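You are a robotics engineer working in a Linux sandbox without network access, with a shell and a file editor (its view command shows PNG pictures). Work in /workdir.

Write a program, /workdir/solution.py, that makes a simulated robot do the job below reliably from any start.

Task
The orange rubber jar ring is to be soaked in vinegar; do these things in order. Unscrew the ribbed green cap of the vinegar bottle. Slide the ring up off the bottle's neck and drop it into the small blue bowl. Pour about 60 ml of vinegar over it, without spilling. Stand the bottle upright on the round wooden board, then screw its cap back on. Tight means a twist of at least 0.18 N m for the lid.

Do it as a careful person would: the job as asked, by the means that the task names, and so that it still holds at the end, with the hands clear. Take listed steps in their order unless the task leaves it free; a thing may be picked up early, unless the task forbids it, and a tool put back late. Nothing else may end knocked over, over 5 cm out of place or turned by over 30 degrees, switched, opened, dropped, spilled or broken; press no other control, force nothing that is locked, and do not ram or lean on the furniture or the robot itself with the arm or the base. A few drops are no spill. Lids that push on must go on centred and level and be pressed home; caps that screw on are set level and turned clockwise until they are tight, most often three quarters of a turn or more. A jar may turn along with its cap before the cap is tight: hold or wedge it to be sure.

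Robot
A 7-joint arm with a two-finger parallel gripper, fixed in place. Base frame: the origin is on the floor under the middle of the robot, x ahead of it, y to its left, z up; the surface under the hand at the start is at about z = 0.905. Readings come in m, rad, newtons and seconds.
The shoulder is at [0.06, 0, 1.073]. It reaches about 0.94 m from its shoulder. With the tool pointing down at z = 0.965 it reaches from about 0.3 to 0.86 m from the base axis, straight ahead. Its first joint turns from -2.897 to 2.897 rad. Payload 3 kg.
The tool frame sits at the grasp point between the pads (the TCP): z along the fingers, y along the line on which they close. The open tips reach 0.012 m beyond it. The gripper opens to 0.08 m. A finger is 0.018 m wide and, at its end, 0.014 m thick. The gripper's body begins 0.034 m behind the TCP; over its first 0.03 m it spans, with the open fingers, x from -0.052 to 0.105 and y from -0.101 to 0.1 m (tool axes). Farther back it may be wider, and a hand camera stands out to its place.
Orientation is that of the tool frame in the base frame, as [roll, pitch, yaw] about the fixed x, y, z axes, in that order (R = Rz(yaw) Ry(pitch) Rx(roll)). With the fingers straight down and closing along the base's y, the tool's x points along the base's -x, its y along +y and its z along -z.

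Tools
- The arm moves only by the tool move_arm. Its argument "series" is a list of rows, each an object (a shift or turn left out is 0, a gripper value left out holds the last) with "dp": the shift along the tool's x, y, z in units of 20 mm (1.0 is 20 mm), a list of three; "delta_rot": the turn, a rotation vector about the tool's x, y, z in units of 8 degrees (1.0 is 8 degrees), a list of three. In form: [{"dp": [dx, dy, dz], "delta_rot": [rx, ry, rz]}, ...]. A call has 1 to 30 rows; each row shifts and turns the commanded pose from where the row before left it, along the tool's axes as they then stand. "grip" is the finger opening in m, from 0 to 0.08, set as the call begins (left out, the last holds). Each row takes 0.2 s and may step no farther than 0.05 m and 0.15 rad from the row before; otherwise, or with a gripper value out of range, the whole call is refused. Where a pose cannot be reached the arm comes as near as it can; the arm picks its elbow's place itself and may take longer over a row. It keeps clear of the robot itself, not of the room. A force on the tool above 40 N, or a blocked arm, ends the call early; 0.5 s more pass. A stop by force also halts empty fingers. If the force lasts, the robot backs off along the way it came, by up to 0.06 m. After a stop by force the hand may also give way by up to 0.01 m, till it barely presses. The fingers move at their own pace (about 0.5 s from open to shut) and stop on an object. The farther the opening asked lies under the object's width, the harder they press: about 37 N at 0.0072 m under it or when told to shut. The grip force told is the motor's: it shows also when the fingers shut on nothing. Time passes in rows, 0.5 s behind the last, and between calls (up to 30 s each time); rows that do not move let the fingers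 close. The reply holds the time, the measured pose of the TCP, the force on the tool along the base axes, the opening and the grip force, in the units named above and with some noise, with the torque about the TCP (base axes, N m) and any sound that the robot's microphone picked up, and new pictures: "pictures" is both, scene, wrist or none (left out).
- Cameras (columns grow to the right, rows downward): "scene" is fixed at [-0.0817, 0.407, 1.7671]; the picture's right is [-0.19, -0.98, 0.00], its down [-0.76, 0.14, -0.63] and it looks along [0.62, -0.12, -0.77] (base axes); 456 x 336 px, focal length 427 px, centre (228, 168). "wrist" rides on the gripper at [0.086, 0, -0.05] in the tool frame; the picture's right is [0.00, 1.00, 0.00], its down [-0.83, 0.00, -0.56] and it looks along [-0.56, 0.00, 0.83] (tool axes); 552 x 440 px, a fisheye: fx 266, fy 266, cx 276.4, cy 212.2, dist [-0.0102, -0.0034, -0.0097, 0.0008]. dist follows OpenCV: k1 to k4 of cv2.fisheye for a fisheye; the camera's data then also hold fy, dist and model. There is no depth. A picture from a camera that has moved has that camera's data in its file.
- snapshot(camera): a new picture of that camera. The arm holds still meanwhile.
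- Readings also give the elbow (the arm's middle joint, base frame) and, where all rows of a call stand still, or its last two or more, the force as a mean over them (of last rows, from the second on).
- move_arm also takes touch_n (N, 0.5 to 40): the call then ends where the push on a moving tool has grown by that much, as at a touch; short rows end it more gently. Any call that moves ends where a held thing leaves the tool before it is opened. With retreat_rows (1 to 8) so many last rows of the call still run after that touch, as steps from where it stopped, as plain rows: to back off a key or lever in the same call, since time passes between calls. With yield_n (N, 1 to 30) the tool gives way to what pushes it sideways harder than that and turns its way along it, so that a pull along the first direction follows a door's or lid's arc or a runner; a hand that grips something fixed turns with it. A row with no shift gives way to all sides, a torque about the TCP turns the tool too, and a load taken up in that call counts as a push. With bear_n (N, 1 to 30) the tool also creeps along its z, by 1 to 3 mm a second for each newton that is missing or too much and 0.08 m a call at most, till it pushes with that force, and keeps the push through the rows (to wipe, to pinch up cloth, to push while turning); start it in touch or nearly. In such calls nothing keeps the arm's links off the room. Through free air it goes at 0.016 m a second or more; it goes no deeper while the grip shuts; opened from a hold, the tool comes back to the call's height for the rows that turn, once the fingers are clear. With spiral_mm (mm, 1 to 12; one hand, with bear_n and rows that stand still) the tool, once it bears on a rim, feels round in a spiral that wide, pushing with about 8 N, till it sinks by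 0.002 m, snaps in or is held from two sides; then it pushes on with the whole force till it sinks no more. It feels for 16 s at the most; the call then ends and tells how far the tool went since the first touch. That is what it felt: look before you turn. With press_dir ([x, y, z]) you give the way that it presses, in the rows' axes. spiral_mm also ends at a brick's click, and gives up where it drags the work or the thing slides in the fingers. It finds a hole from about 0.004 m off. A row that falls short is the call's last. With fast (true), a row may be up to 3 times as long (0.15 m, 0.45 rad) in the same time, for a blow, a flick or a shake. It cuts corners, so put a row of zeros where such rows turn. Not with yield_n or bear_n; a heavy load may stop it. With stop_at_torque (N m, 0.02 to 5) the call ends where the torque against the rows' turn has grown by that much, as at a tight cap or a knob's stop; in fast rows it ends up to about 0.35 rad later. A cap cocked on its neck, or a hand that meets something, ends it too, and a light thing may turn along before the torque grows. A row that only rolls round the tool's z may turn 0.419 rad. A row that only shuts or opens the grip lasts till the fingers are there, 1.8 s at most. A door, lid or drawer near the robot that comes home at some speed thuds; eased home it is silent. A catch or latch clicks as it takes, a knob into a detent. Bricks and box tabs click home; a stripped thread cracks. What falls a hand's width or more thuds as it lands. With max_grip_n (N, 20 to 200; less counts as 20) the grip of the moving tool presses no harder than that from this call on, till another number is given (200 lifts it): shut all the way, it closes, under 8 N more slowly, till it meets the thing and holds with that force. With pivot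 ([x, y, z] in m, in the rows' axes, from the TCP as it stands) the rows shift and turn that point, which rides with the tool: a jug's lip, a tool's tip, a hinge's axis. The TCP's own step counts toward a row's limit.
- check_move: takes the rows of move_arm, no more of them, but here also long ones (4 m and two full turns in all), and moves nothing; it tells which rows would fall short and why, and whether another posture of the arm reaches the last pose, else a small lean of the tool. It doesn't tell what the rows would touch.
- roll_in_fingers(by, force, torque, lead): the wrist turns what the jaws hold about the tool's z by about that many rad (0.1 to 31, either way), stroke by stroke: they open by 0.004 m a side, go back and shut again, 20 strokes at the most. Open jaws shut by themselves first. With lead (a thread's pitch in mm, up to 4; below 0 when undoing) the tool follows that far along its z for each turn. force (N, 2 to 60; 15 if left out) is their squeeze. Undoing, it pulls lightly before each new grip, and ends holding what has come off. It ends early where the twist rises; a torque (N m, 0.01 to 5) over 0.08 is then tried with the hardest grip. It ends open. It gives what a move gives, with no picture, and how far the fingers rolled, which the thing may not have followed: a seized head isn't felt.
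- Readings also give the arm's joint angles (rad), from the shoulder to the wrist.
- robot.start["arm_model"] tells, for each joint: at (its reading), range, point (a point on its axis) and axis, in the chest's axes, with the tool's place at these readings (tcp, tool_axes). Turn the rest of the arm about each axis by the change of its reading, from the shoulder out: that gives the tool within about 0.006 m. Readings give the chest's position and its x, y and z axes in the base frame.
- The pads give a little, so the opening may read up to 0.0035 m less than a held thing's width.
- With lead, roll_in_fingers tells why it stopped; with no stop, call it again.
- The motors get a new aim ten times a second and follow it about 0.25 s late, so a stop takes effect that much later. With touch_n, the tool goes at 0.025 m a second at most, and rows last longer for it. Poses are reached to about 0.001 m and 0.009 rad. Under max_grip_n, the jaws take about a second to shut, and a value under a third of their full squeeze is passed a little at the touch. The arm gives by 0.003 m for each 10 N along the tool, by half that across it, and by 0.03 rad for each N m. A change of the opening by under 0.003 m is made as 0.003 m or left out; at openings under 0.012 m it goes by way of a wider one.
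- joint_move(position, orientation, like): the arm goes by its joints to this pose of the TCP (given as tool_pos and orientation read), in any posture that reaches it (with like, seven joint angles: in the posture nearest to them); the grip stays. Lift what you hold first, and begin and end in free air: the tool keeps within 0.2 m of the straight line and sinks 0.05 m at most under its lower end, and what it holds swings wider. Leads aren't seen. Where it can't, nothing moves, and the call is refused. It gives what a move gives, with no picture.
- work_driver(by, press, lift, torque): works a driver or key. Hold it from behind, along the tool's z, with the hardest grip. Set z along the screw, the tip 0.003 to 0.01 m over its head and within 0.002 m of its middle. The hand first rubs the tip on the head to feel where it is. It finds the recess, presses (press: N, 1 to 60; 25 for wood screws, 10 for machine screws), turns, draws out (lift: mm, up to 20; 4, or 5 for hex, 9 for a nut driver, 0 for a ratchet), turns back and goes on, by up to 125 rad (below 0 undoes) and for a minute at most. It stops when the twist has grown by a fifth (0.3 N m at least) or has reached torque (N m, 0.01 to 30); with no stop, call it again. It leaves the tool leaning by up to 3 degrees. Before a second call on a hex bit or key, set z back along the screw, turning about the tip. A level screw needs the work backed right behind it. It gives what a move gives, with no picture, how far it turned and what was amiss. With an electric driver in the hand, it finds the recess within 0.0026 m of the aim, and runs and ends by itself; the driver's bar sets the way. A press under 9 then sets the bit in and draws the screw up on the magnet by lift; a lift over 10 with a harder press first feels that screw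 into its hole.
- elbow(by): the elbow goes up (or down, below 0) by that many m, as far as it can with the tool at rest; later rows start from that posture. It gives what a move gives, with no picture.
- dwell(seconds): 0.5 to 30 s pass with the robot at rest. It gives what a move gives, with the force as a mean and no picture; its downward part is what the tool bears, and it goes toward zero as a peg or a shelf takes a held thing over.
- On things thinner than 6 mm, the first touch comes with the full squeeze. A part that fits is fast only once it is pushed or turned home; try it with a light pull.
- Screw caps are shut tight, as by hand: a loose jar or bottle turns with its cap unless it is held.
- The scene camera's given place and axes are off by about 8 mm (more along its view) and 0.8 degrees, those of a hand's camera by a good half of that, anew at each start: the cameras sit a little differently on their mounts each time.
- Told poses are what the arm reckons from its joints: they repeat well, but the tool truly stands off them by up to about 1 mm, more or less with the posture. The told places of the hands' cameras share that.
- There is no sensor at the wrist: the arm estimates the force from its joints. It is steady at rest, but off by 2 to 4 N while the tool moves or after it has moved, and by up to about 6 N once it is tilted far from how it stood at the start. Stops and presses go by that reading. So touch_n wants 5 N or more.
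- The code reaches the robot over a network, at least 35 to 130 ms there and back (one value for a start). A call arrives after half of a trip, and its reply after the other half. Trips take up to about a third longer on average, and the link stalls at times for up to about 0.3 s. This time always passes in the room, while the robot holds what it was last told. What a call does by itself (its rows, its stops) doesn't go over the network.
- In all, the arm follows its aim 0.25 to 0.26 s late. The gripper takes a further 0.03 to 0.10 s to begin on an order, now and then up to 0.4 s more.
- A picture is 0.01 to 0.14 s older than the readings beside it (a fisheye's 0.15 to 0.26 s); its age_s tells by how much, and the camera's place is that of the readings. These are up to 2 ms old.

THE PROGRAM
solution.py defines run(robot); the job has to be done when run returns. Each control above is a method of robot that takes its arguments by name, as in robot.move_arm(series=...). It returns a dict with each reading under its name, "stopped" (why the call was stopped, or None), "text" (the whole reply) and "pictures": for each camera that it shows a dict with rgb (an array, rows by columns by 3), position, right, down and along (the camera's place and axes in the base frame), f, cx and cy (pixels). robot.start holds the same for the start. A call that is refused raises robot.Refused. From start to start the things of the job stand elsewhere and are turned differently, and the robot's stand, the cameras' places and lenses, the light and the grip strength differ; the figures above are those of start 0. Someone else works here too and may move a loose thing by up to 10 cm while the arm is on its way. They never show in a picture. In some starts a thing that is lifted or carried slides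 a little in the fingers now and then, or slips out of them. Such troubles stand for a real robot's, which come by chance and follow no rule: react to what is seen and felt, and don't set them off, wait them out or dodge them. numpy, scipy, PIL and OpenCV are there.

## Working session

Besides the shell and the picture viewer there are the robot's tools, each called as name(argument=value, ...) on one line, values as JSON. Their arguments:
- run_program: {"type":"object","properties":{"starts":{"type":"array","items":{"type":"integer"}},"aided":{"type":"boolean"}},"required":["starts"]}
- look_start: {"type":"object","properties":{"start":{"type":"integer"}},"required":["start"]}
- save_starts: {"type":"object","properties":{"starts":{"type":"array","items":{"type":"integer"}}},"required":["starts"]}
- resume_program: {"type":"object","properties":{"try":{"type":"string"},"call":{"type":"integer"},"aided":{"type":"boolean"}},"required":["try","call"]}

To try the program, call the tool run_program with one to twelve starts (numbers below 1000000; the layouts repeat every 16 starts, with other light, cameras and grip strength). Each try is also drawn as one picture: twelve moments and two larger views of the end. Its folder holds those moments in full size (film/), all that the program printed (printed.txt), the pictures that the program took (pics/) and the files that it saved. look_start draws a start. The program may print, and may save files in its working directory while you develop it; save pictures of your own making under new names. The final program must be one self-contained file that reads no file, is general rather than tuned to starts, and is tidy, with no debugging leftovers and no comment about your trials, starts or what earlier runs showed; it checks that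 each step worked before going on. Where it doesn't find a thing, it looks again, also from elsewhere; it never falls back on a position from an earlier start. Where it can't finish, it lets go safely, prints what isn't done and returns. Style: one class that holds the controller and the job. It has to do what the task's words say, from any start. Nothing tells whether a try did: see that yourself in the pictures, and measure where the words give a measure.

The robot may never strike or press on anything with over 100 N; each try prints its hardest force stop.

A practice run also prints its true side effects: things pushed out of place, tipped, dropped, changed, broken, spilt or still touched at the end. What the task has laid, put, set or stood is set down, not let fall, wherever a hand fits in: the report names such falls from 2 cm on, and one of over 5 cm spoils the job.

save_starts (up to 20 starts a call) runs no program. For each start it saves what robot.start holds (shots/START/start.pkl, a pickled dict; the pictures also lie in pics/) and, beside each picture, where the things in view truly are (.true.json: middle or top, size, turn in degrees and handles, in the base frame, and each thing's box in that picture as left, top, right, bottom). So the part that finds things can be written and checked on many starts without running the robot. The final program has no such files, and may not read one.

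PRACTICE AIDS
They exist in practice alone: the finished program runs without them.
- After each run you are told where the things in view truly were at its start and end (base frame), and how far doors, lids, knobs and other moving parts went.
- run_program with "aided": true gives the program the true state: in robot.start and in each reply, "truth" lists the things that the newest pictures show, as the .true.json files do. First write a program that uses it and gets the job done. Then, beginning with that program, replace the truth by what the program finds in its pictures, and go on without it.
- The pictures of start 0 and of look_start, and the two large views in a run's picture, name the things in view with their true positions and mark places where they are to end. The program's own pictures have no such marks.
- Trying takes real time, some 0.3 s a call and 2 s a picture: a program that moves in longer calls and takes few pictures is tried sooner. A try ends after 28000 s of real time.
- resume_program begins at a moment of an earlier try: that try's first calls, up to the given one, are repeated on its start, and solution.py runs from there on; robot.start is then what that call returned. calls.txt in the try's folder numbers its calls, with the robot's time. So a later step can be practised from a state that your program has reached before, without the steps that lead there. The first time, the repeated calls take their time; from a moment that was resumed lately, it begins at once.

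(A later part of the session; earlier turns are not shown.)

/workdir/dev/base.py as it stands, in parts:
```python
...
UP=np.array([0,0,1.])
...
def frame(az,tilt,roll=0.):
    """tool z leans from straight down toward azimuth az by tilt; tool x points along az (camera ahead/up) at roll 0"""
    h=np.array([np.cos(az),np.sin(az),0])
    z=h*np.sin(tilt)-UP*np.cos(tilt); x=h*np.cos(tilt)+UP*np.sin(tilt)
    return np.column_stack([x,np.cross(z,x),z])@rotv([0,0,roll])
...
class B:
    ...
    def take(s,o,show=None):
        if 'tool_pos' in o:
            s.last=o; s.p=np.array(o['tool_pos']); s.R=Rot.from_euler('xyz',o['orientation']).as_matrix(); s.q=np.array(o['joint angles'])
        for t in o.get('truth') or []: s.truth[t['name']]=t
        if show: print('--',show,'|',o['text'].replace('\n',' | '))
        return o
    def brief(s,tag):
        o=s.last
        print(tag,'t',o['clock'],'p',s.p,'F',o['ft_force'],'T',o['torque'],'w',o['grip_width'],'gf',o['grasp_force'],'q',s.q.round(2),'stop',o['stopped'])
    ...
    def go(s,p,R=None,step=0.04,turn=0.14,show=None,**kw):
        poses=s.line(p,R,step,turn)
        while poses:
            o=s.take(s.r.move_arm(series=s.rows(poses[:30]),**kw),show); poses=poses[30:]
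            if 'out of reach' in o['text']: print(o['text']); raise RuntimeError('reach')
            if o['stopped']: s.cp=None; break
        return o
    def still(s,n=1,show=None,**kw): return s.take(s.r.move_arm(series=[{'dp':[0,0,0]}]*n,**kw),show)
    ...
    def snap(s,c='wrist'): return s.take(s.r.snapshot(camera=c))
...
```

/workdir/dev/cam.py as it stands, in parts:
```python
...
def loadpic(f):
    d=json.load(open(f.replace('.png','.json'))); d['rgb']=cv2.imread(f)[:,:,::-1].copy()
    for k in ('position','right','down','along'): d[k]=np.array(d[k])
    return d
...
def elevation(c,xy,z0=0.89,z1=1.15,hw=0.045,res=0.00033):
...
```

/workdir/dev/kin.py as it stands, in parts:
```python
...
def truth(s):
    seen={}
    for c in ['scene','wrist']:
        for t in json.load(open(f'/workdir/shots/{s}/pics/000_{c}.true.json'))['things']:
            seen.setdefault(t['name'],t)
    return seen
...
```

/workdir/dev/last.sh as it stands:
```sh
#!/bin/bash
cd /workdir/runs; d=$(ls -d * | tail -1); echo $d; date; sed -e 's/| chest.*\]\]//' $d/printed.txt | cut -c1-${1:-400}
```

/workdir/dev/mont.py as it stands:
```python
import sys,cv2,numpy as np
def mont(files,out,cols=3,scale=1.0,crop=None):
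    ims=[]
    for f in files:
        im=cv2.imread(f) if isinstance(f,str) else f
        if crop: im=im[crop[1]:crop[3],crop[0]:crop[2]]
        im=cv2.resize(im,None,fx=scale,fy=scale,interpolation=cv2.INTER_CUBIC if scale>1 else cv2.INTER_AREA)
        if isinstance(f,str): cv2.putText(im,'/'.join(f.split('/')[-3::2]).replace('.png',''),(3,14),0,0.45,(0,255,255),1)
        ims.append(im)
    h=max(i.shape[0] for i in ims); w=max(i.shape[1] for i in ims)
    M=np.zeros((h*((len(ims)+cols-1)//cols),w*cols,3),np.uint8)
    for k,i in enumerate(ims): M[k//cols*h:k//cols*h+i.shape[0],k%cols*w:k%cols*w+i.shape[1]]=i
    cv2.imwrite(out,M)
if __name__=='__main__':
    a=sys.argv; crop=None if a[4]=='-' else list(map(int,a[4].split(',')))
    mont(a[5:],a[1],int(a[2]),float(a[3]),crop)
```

View /tmp/a.png

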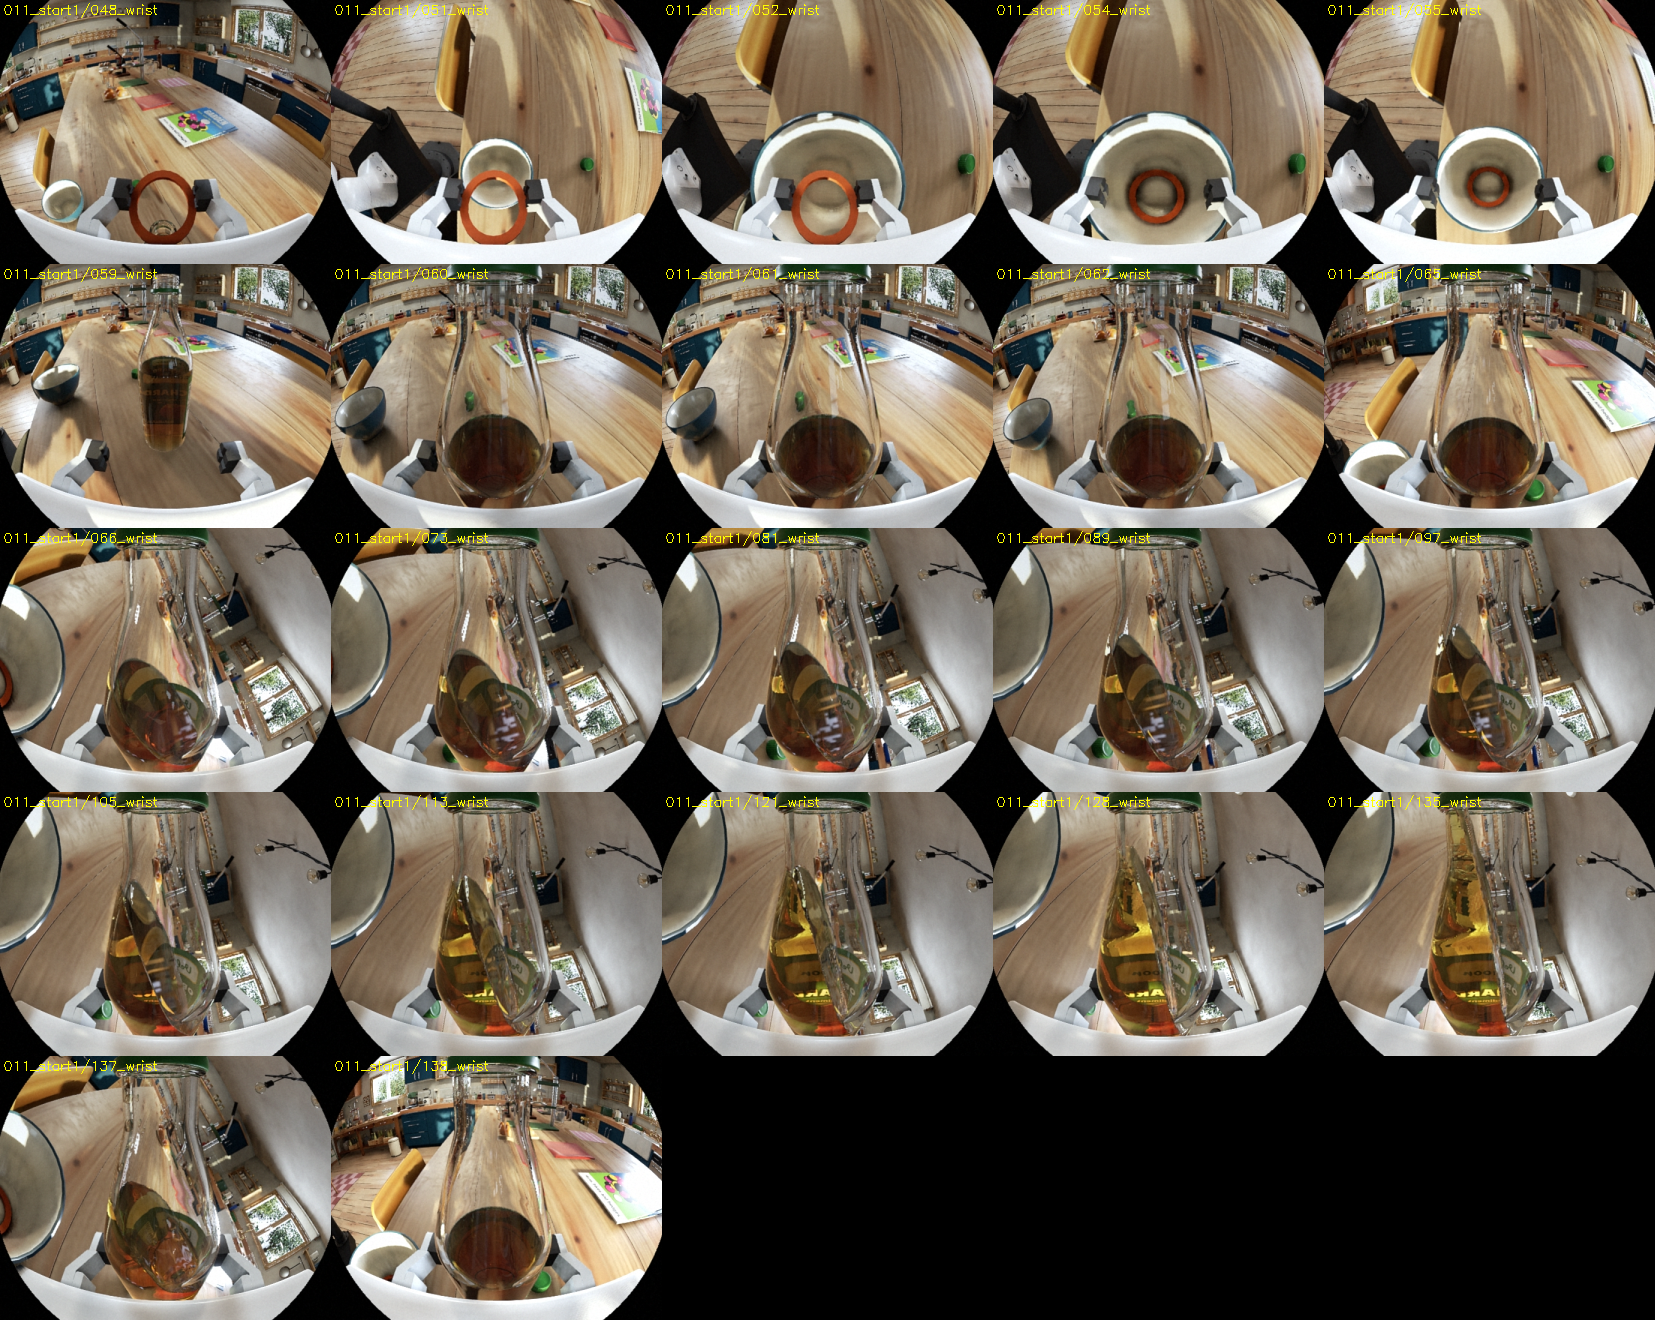

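View /tmp/b.png

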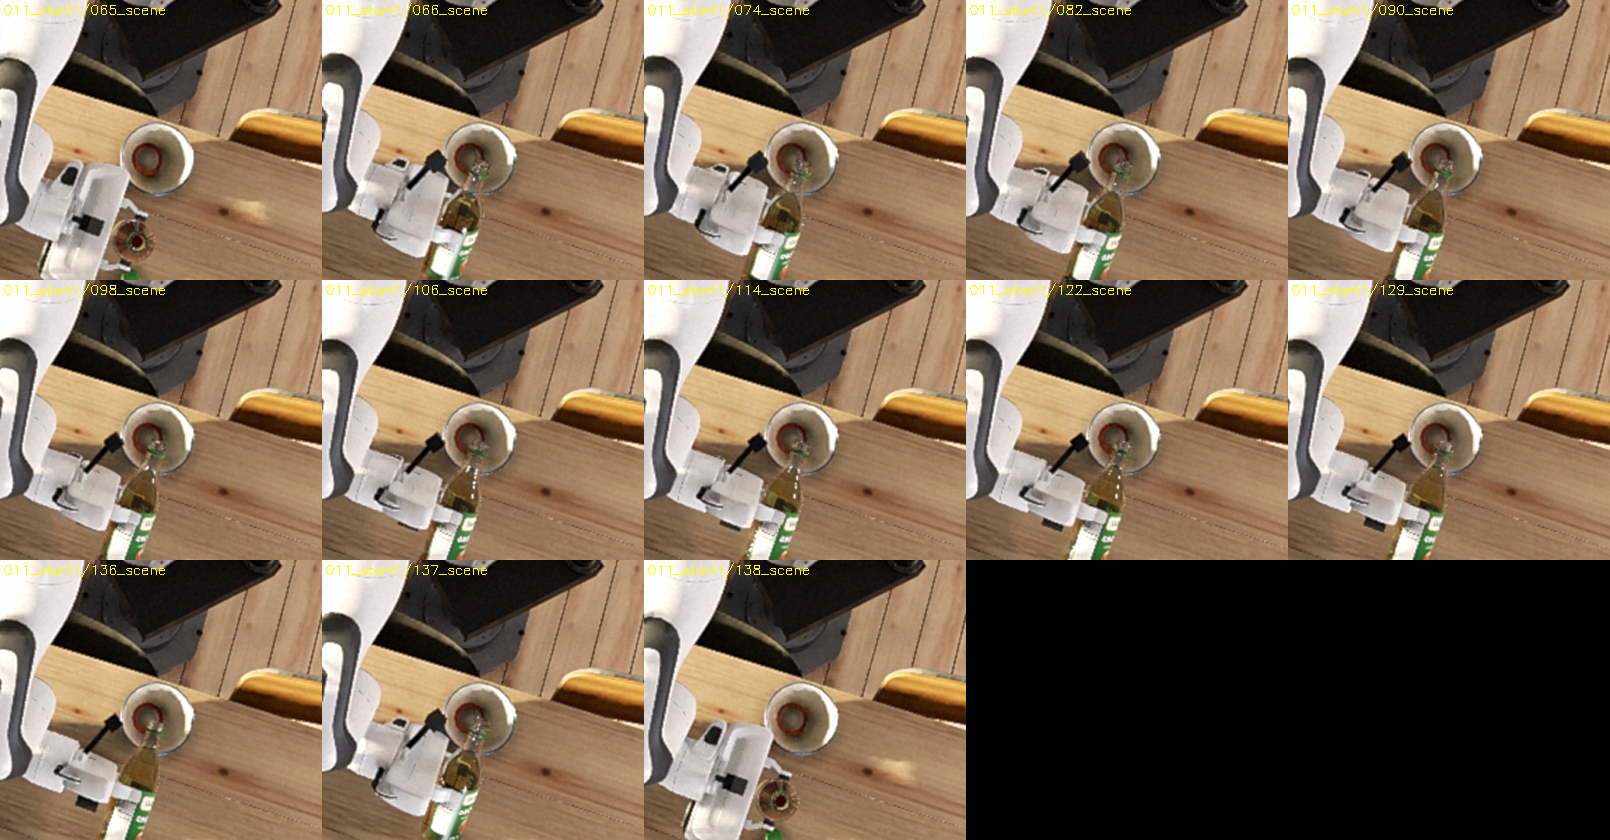

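```bash
cd /workdir/dev; tail -8 ../runs/011*/calls.txt; cat > e10.py <<'EOF'
def run(robot):
    b=B(robot)
    def tr(): print('  ',[(k[:6],v['centre'],v['yaw'],v['tilt']) for k,v in b.truth.items() if k in('rubber jar seal','condiment bottle')])
    bowl=np.array([0.264,0.406,0])
    h=np.radians(133); u=np.array([np.cos(h),np.sin(h),0]); left=np.cross(UP,u)
    def pose(th):
        R=frame(h,np.pi/2,-th)
        off=R@np.array([0.118,-0.013,0.003])
        lip=bowl-0.015*left
        z=0.905+0.123+off[2]
        return lip+[0,0,z]-off,R
    b.cp=pose(np.radians(81))
    for th in (83,85,87):
        p,R=pose(np.radians(th)); b.go(p,R,step=0.02,turn=0.04); b.brief('th %d'%th); print(np.degrees(np.arccos(b.R[2,0])))
        for k in range(10):
            o=b.take(robot.dwell(seconds=0.5)); print('     ',o['clock'],o['mean force'],o['torque'],[l for l in o['text'].split('\n') if 'sound' in l or 'hear' in l])
            if k in(0,9): b.snap('wrist'); b.snap('scene')
    print(b.truth)
    p,R=pose(np.radians(55)); b.go(p,R,step=0.02,turn=0.1,pictures='both'); b.brief('55'); tr()
    p,R=pose(0); b.go(p-0.12*left+[0,0,0.02],R,step=0.02,turn=0.07,pictures='both'); b.brief('beside'); tr()
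    b.take(robot.dwell(seconds=3),'dwell'); b.snap()
    b.go(p-0.02*left-0.15*u+[0,0,0.12],R,step=0.02,turn=0.07,pictures='both'); b.brief('view'); tr()
    b.go(p-0.10*left-0.08*u+[0,0,0.12],R,step=0.02,turn=0.07,pictures='both'); b.brief('view'); tr()
    board=np.array([0.586,0.095,0]); h=np.radians(80); R=frame(h,np.pi/2); u=R[:,2]
    b.go(board+[0,0,1.07],R,step=0.03,turn=0.1,pictures='both'); b.brief('board'); tr()
    b.go(board+[0,0,1.02],R,touch_n=6); b.brief('down'); tr()
    b.still(3,grip=0.08,pictures='wrist'); tr()
    b.go(board-0.12*u+[0,0,1.04],R,step=0.02,pictures='wrist'); tr()
    b.go(board-0.12*u+[0,0,1.25],R)
    R2=frame(np.radians(140),np.radians(30))
    b.go(bowl+[0,0,1.25],R2)
    b.go(bowl+[0,0,1.05],R2,pictures='both');b.go(bowl+[0,0,1.0],R2,pictures='wrist')
EOF
cat base.py e10.py > ../solution.py
```

```text
108 151.4 s dwell
109 152.9 s dwell
110 154.5 s dwell
111 154.5 s snapshot
112 154.6 s snapshot
113 156.2 s move_arm
114 159.6 s move_arm
115 163.2 s dwell
```

resume_program(try="011_start1", call=112, aided=true)

```text
start 1: the program ran to its end; ended at 218 s after 59 calls; force stops 0; side effects: none; picture: runs/012_start1/film.png
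truly, at the start (base frame, m): condiment bottle middle [0.547, 0.392, 1.021], turned 179.0 degrees; rubber jar seal middle [0.547, 0.392, 1.077], turned 179.0 degrees; small bowl middle [0.264, 0.406, 0.938], turned -17.0 degrees; round cheese board middle [0.586, 0.095, 0.912], turned 130.0 degrees; lid middle [0.547, 0.392, 1.132], turned 179.0 degrees
truly, at the end (base frame, m): condiment bottle middle [0.586, 0.097, 1.035], turned 156.0 degrees; small bowl middle [0.264, 0.406, 0.938], turned -17.0 degrees; round cheese board middle [0.586, 0.095, 0.912], turned 130.0 degrees; lid middle [0.401, 0.57, 0.914], turned -59.0 degrees
86, 0.095, 0.912], 'size': [0.15, 0.15, 0.014], 'yaw': 130.0, 'tilt': 0, 'foot_top_z': [0.905, 0.919]}, 'lid': {'name': 'lid', 'centre': [0.401, 0.57, 0.914], 'size': [0.032, 0.032, 0.018], 'yaw': -59.0, 'tilt': 0, 'foot_top_z': [0.905, 0.923]}}
55 t 190.6 p [0.3526 0.4837 1.0278] F [-4.3, -1.7, -6.5] T [0.03, 0.36, -0.28] w 0.0635 gf 41.1 q [ 0.3   0.37  0.37  2.12  1.41  1.53 -0.27] stop None
   [('condim', [0.349, 0.485, 1.029], -161.0, 55), ('rubber', [0.27, 0.4, 0.919], -145.0, 10)]
beside t 194.0 p [0.3743 0.5035 1.0472] F [-1.8, -0.2, -4.3] T [-0.05, -0.04, -0.02] w 0.0635 gf 40.7 q [0.32 0.4  0.36 2.01 1.41 1.54 0.75] stop None
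   [('condim', [0.372, 0.506, 1.049], -151.0, 0), ('rubber', [0.27, 0.4, 0.919], -145.0, 10)]
-- dwell | clock: 197.6 | tool_pos: [0.3737, 0.504, 1.0474] | orientation: [1.8, -1.567, -2.616] | ft_force: [-2.0, -1.4, -5.2] | mean force: [-1.99, -1.39, -5.23] | torque: [0.03, 0.02, -0.12] | grip_width: 0.0635 | grasp_force: 41.4 | joint angles: [0.325, 0.401, 0.361, 2.012, 1.407, 1.534, 0.756] | elbow: [0.2351, 0.0899, 1.3341] | chest position: [0.0, 0.0001, 1.073] | chest axes: [[1.0, 0.0, -0.0001], [0.0, 1.0, -0.0001], [0.0001, 0.0001, 1.0]]
view t 200.4 p [0.4027 0.3263 1.1473] F [-3.0, -2.6, -4.0] T [-0.02, 0.0, -0.28] w 0.0635 gf 41.1 q [0.08 0.07 0.21 2.18 1.26 1.91 0.84] stop None
   [('condim', [0.401, 0.329, 1.149], -151.0, 0), ('rubber', [0.27, 0.4, 0.919], -145.0, 10)]
view t 202.2 p [0.4135 0.4323 1.147 ] F [-2.3, -2.6, -4.3] T [-0.03, 0.03, -0.22] w 0.0635 gf 41.6 q [0.2  0.22 0.31 2.01 1.37 1.73 0.92] stop None
   [('condim', [0.411, 0.435, 1.149], -151.0, 0), ('rubber', [0.27, 0.4, 0.919], -145.0, 10)]
board t 205.3 p [0.5856 0.0943 1.0699] F [-3.2, 0.9, -3.8] T [-0.09, 0.27, -0.17] w 0.0635 gf 40.8 q [-0.18  0.16 -0.05  2.27  1.53  1.61  0.71] stop None
   [('condim', [0.586, 0.098, 1.071], 156.0, 0), ('rubber', [0.27, 0.4, 0.919], -145.0, 10)]
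down t 207.7 p [0.5854 0.0937 1.0338] F [-2.7, -1.9, -2.6] T [-0.01, 0.35, 0.08] w 0.0635 gf 40.8 q [-0.18  0.23 -0.04  2.27  1.53  1.61  0.64] stop stopped in row 2: the force on the tool changed by as much as was asked; the commanded pose now lies on the row's line, as far along as the tool got
   [('condim', [0.586, 0.097, 1.036], 156.0, 0), ('rubber', [0.27, 0.4, 0.919], -145.0, 10)]
   [('condim', [0.586, 0.097, 1.035], 156.0, 0), ('rubber', [0.27, 0.4, 0.919], -145.0, 10)]
   [('condim', [0.586, 0.097, 1.035], 156.0, 0), ('rubber', [0.27, 0.4, 0.919], -145.0, 10)]
```

```bash
/workdir/dev/last.sh 1000; cd /workdir/runs/012*/pics; python3 /workdir/dev/mont.py /tmp/a.png 5 0.6 - $PWD/*_wrist.png;  python3 /workdir/dev/mont.py /tmp/b.png 5 2.6 220,160,340,260 $PWD/*_scene.png
```

```text
012_start1
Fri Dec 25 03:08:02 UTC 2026
th 83 t 155.4 p [0.3633 0.4939 1.0275] F [-1.6, -2.6, -5.8] T [-0.04, 0.19, -0.09] w 0.0635 gf 41.1 q [ 0.31  0.4   0.37  2.06  1.4   1.52 -0.74] stop None
82.8953233403778
      156.4 [-1.51, -2.55, -5.75] [-0.03, 0.2, -0.08] []
      157.6 [-1.5, -2.56, -5.67] [-0.04, 0.19, -0.08] []
      158.6 [-1.5, -2.56, -5.63] [-0.04, 0.19, -0.09] []
      159.7 [-1.5, -2.57, -5.59] [-0.05, 0.19, -0.08] []
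      160.7 [-1.51, -2.58, -5.54] [-0.04, 0.19, -0.09] []
      161.8 [-1.51, -2.58, -5.51] [-0.04, 0.2, -0.1] []
      162.8 [-1.53, -2.58, -5.52] [-0.05, 0.21, -0.09] []
      163.8 [-1.54, -2.58, -5.5] [-0.04, 0.18, -0.1] []
      164.9 [-1.54, -2.59, -5.49] [-0.05, 0.2, -0.09] []
      165.9 [-1.53, -2.61, -5.47] [-0.06, 0.2, -0.1] []
th 85 t 166.8 p [0.3634 0.4941 1.0268] F [-1.5, -1.3, -6.5] T [0.04, 0.22, -0.09] w 0.0635 gf 40.9 q [ 0.3   0.41  0.38  2.06  1.4   1.52 -0.77] stop None
84.55690094625719
      167.8 [-1.49, -1.19, -6.48] [0.04, 0.22, -0.08] []
      169.0 [-1.49, -1.19, -6.4] [0.02, 0.22, -0.08] []
      170.0 [-1.48, -1.19, -6.34] [0.03, 0.21, -0.08] []
      171.1 [-1.48, -1.2, -6.28] [0.04, 0.23, -0.09] []
      172.1 [-1.49, -1.2, -6.24] [0.03, 0.22, -0.08] []
      173.2 [-1.49, -1.2, -6.21] [0.03, 0.22, -0.09] []
      174.2 [-1.47, -1.21, -6.17] [0.02, 0.22, -0.08] []
      175.3 [-1.48, -1.21, -6.17] [0.03, 0.22, -0.08] []
      176.3 [-1.47, -1.22, -6.17] [0.03, 0.22, -0.08] []
      177.4 [-1.48, -1.24, -6.18] [0.02, 0.22, -0.1] []
th 87 t 178.2 p [0.3634 0.4936 1.027 ] F [-3.0, -1.6, -5.2] T [-0.06, 0.16, -0.19] w 0.0635 gf 40.4 q [ 0.3   0.41  0.38  2.06  1.4   1.52 -0.81] stop None
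86.90602790629356
      179.3 [-2.73, -2.33, -5.93] [0.04, 0.21, -0.21] []
      180.4 [-2.66, -2.31, -5.83] [0.04, 0.22, -0.2] []
      181.5 [-2.67, -2.32, -5.73] [0.04, 0.22, -0.19] []
      182.5 [-2.66, -2.31, -5.67] [0.04, 0.23, -0.2] []
      183.6 [-2.64, -2.32, -5.62] [0.04, 0.22, -0.21] []
      184.6 [-2.63, -2.32, -5.58] [0.04, 0.22, -0.21] []
      185.7 [-2.63, -2.31, -5.55] [0.05, 0.22, -0.21] []
      186.7 [-2.63, -2.32, -5.52] [0.05, 0.22, -0.21] []
      187.7 [-2.62, -2.31, -5.5] [0.05, 0.21, -0.2] []
      188.8 [-2.61, -2.29, -5.48] [0.05, 0.21, -0.21] []
{'condiment bottle': {'name': 'condiment bottle', 'centre': [0.36, 0.495, 1.027], 'size': [0.066, 0.066, 0.233], 'yaw': 145.0, 'tilt': 87, 'foot_top_z': [0.981, 1.074]}, 'rubber jar seal': {'name': 'rubber jar seal', 'centre': [0.27, 0.4, 0.919], 'size': [0.06, 0.06, 0.003], 'yaw': -145.0, 'tilt': 10, 'foot_top_z': [0.912, 0.925]}, 'small bowl': {'name': 'small bowl', 'centre': [0.264, 0.406, 0.938], 'size': [0.13, 0.13, 0.066], 'yaw': -16.0, 'tilt': 0, 'foot_top_z': [0.905, 0.971]}, 'round cheese board': {'name': 'round cheese board', 'centre': [0.586, 0.095, 0.912], 'size': [0.15, 0.15, 0.014], 'yaw': 130.0, 'tilt': 0, 'foot_top_z': [0.905, 0.919]}, 'lid': {'name': 'lid', 'centre': [0.401, 0.57, 0.914], 'size': [0.032, 0.032, 0.018], 'yaw': -59.0, 'tilt': 0, 'foot_top_z': [0.905, 0.923]}}
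55 t 190.6 p [0.3526 0.4837 1.0278] F [-4.3, -1.7, -6.5] T [0.03, 0.36, -0.28] w 0.0635 gf 41.1 q [ 0.3   0.37  0.37  2.12  1.41  1.53 -0.27] stop None
   [('condim', [0.349, 0.485, 1.029], -161.0, 55), ('rubber', [0.27, 0.4, 0.919], -145.0, 10)]
beside t 194.0 p [0.3743 0.5035 1.0472] F [-1.8, -0.2, -4.3] T [-0.05, -0.04, -0.02] w 0.0635 gf 40.7 q [0.32 0.4  0.36 2.01 1.41 1.54 0.75] stop None
   [('condim', [0.372, 0.506, 1.049], -151.0, 0), ('rubber', [0.27, 0.4, 0.919], -145.0, 10)]
-- dwell | clock: 197.6 | tool_pos: [0.3737, 0.504, 1.0474] | orientation: [1.8, -1.567, -2.616] | ft_force: [-2.0, -1.4, -5.2] | mean force: [-1.99, -1.39, -5.23] | torque: [0.03, 0.02, -0.12] | grip_width: 0.0635 | grasp_force: 41.4 | joint angles: [0.325, 0.401, 0.361, 2.012, 1.407, 1.534, 0.756] | elbow: [0.2351, 0.0899, 1.3341] 
view t 200.4 p [0.4027 0.3263 1.1473] F [-3.0, -2.6, -4.0] T [-0.02, 0.0, -0.28] w 0.0635 gf 41.1 q [0.08 0.07 0.21 2.18 1.26 1.91 0.84] stop None
   [('condim', [0.401, 0.329, 1.149], -151.0, 0), ('rubber', [0.27, 0.4, 0.919], -145.0, 10)]
view t 202.2 p [0.4135 0.4323 1.147 ] F [-2.3, -2.6, -4.3] T [-0.03, 0.03, -0.22] w 0.0635 gf 41.6 q [0.2  0.22 0.31 2.01 1.37 1.73 0.92] stop None
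   [('condim', [0.411, 0.435, 1.149], -151.0, 0), ('rubber', [0.27, 0.4, 0.919], -145.0, 10)]
board t 205.3 p [0.5856 0.0943 1.0699] F [-3.2, 0.9, -3.8] T [-0.09, 0.27, -0.17] w 0.0635 gf 40.8 q [-0.18  0.16 -0.05  2.27  1.53  1.61  0.71] stop None
   [('condim', [0.586, 0.098, 1.071], 156.0, 0), ('rubber', [0.27, 0.4, 0.919], -145.0, 10)]
down t 207.7 p [0.5854 0.0937 1.0338] F [-2.7, -1.9, -2.6] T [-0.01, 0.35, 0.08] w 0.0635 gf 40.8 q [-0.18  0.23 -0.04  2.27  1.53  1.61  0.64] stop stopped in row 2: the force on the tool changed by as much as was asked; the commanded pose now lies on the row's line, as far along as the tool got
   [('condim', [0.586, 0.097, 1.036], 156.0, 0), ('rubber', [0.27, 0.4, 0.919], -145.0, 10)]
   [('condim', [0.586, 0.097, 1.035], 156.0, 0), ('rubber', [0.27, 0.4, 0.919], -145.0, 10)]
   [('condim', [0.586, 0.097, 1.035], 156.0, 0), ('rubber', [0.27, 0.4, 0.919], -145.0, 10)]
```

View /tmp/a.png

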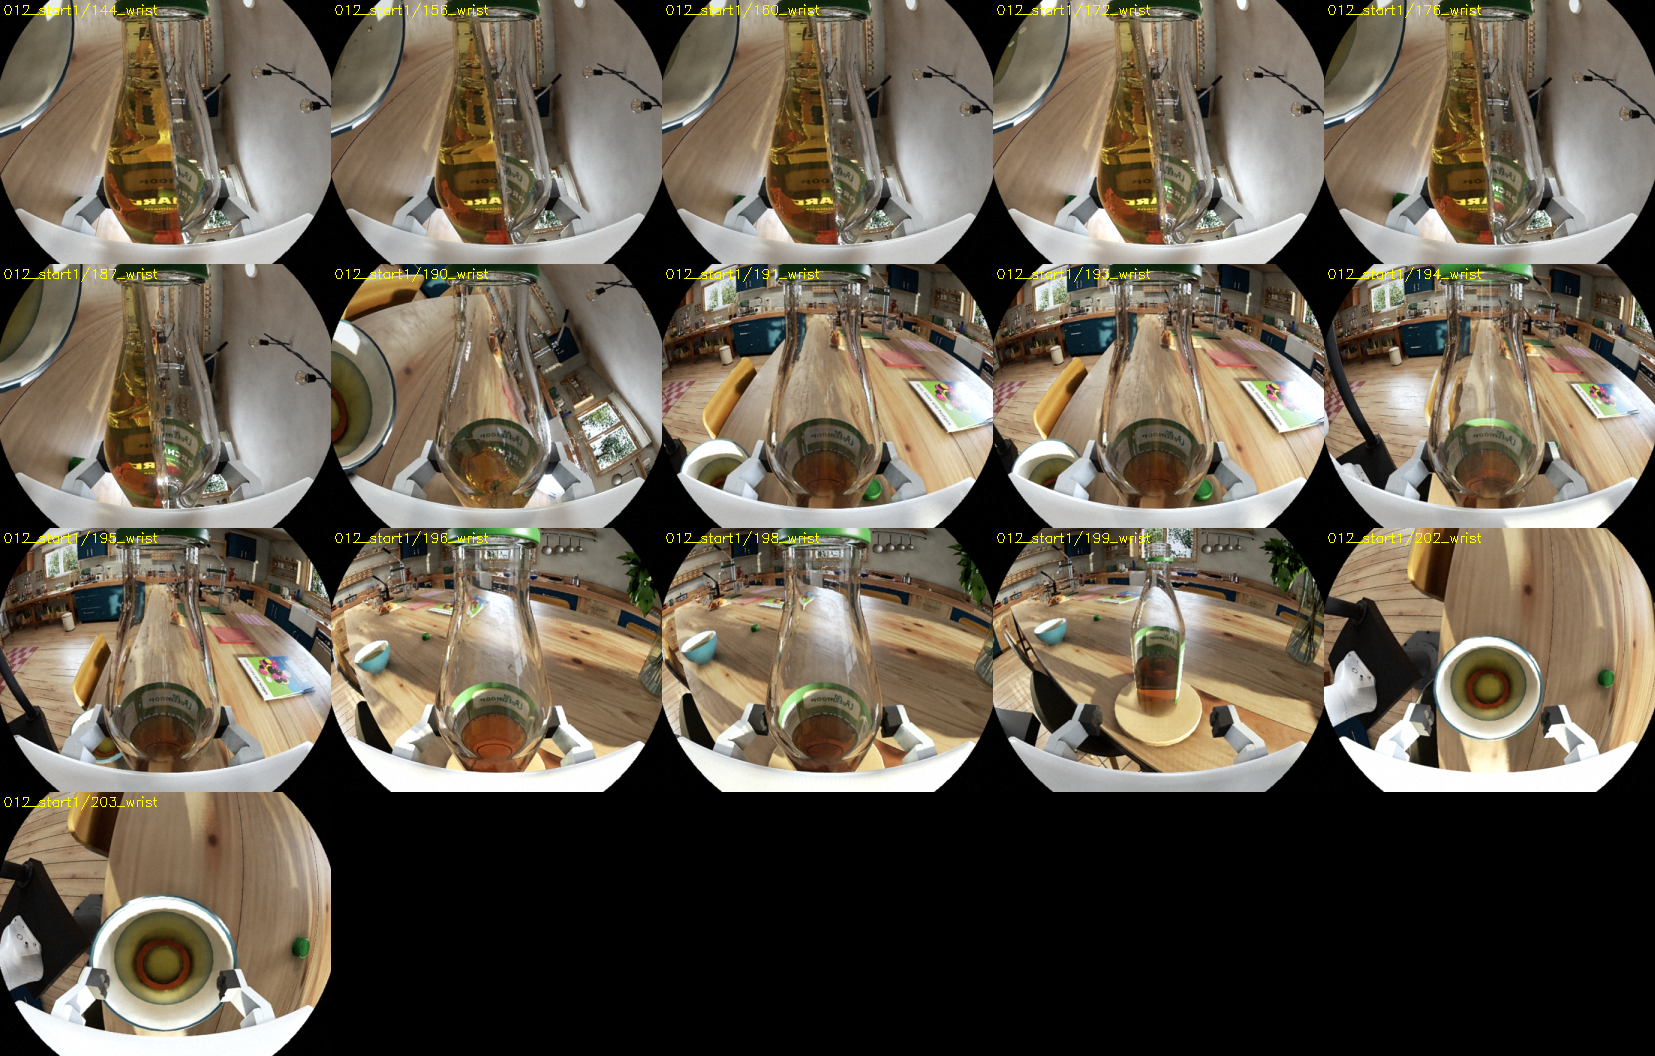

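View /tmp/b.png

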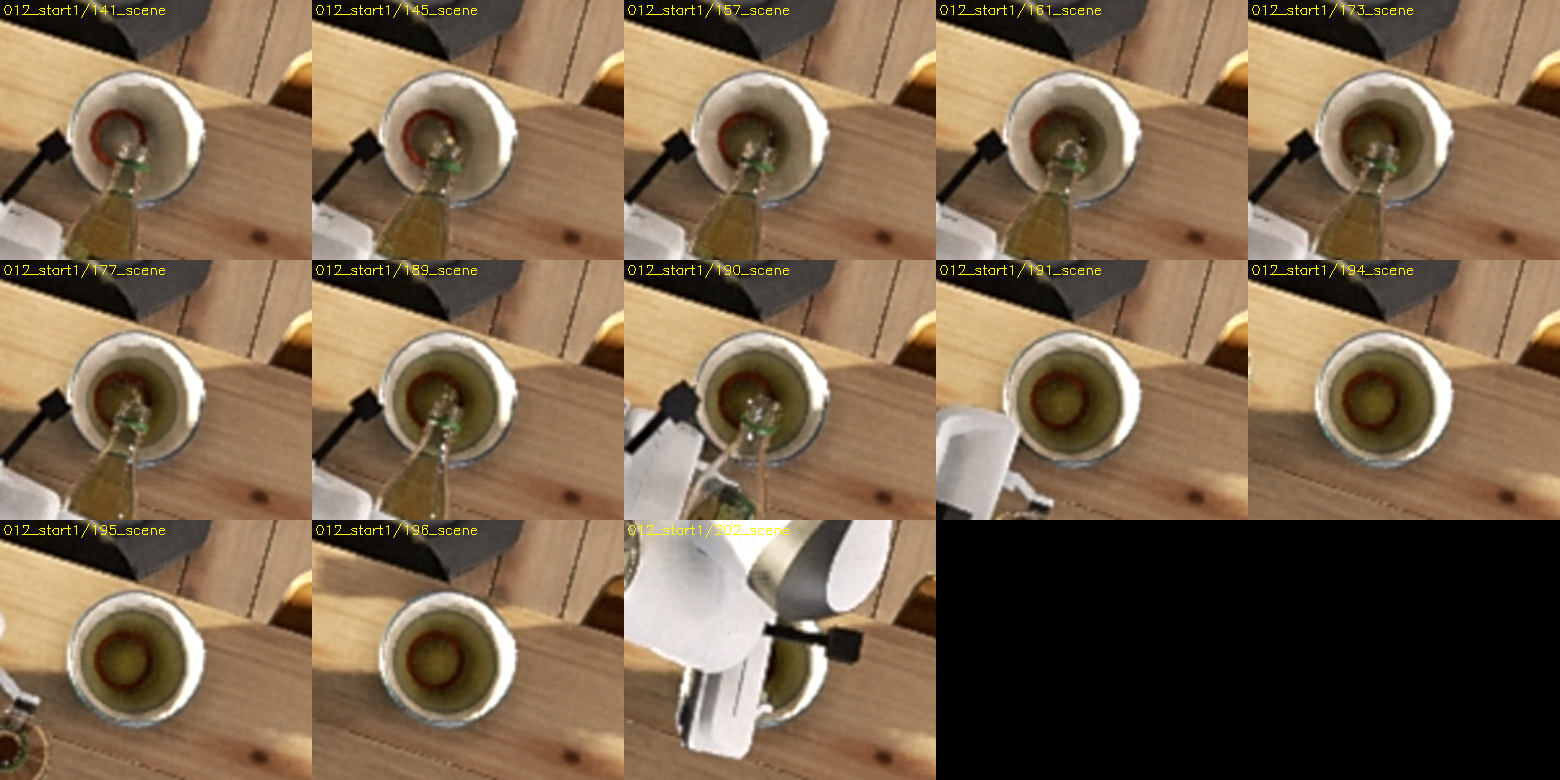

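```bash
cd /workdir/runs; for d in *; do echo $d $(stat -c %y $d/solution.py $d/printed.txt $d/film.png| cut -c12-19) $(tail -1 $d/calls.txt); done; ls -l --time-style=full-iso 012*/pics/*.png | awk '{print $7,$9}' | head -40
cd ../dev; python3 - <<'EOF'
from cam import *
from mont import mont
ims=[]
for f in ['012_start1/pics/202_wrist.png','012_start1/pics/203_wrist.png','011_start1/pics/055_wrist.png','004_start1/pics/046_wrist.png']:
    ims.append(cv2.imread('/workdir/runs/'+f))
mont(ims[:3],'/tmp/a.png',3,1.8,(130,140,430,420))
c=loadpic('/workdir/runs/004_start1/pics/054_wrist.png')
cv2.imwrite('/tmp/b.png',elevation(c,(0.264,0.406),0.88,1.0,0.08,0.00025))
EOF
```

```text
002_start1 02:06:52 02:09:10 00:00:00 18 59.8 s move_arm
003_start1 02:10:47 02:12:11 00:00:00 18 32.1 s move_arm
004_start1 02:14:51 02:17:15 00:00:00 48 62.9 s snapshot
005_start1 02:20:01 02:20:29 00:00:00 25 47.0 s move_arm
006_start1 02:21:24 02:22:33 00:00:00 42 70.7 s snapshot
007_start1 02:23:36 02:25:10 00:00:00 57 88.7 s move_arm
008_start1 02:26:30 02:27:21 00:00:00 38 63.1 s snapshot
009_start17 02:29:45 02:30:41 00:00:00 18 25.6 s move_arm
009_start4 02:29:46 02:30:47 00:00:00 18 26.9 s move_arm
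009_start9 02:29:46 02:30:45 00:00:00 18 26.1 s move_arm
010_start1 02:32:03 02:34:40 00:00:00 70 103.0 s move_arm
011_start1 02:36:24 02:43:19 00:00:00 115 163.2 s dwell
012_start1 02:45:29 03:07:00 00:00:00 171 218.5 s move_arm
00:00:00.000000000 012_start1/pics/141_scene.png
00:00:00.000000000 012_start1/pics/144_wrist.png
00:00:00.000000000 012_start1/pics/145_scene.png
00:00:00.000000000 012_start1/pics/156_wrist.png
00:00:00.000000000 012_start1/pics/157_scene.png
00:00:00.000000000 012_start1/pics/160_wrist.png
00:00:00.000000000 012_start1/pics/161_scene.png
00:00:00.000000000 012_start1/pics/172_wrist.png
00:00:00.000000000 012_start1/pics/173_scene.png
00:00:00.000000000 012_start1/pics/176_wrist.png
00:00:00.000000000 012_start1/pics/177_scene.png
00:00:00.000000000 012_start1/pics/187_wrist.png
00:00:00.000000000 012_start1/pics/189_scene.png
00:00:00.000000000 012_start1/pics/190_scene.png
00:00:00.000000000 012_start1/pics/190_wrist.png
00:00:00.000000000 012_start1/pics/191_scene.png
00:00:00.000000000 012_start1/pics/191_wrist.png
00:00:00.000000000 012_start1/pics/193_wrist.png
00:00:00.000000000 012_start1/pics/194_scene.png
00:00:00.000000000 012_start1/pics/194_wrist.png
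00:00:00.000000000 012_start1/pics/195_scene.png
00:00:00.000000000 012_start1/pics/195_wrist.png
00:00:00.000000000 012_start1/pics/196_scene.png
00:00:00.000000000 012_start1/pics/196_wrist.png
00:00:00.000000000 012_start1/pics/198_wrist.png
00:00:00.000000000 012_start1/pics/199_wrist.png
00:00:00.000000000 012_start1/pics/202_scene.png
00:00:00.000000000 012_start1/pics/202_wrist.png
00:00:00.000000000 012_start1/pics/203_wrist.png
```

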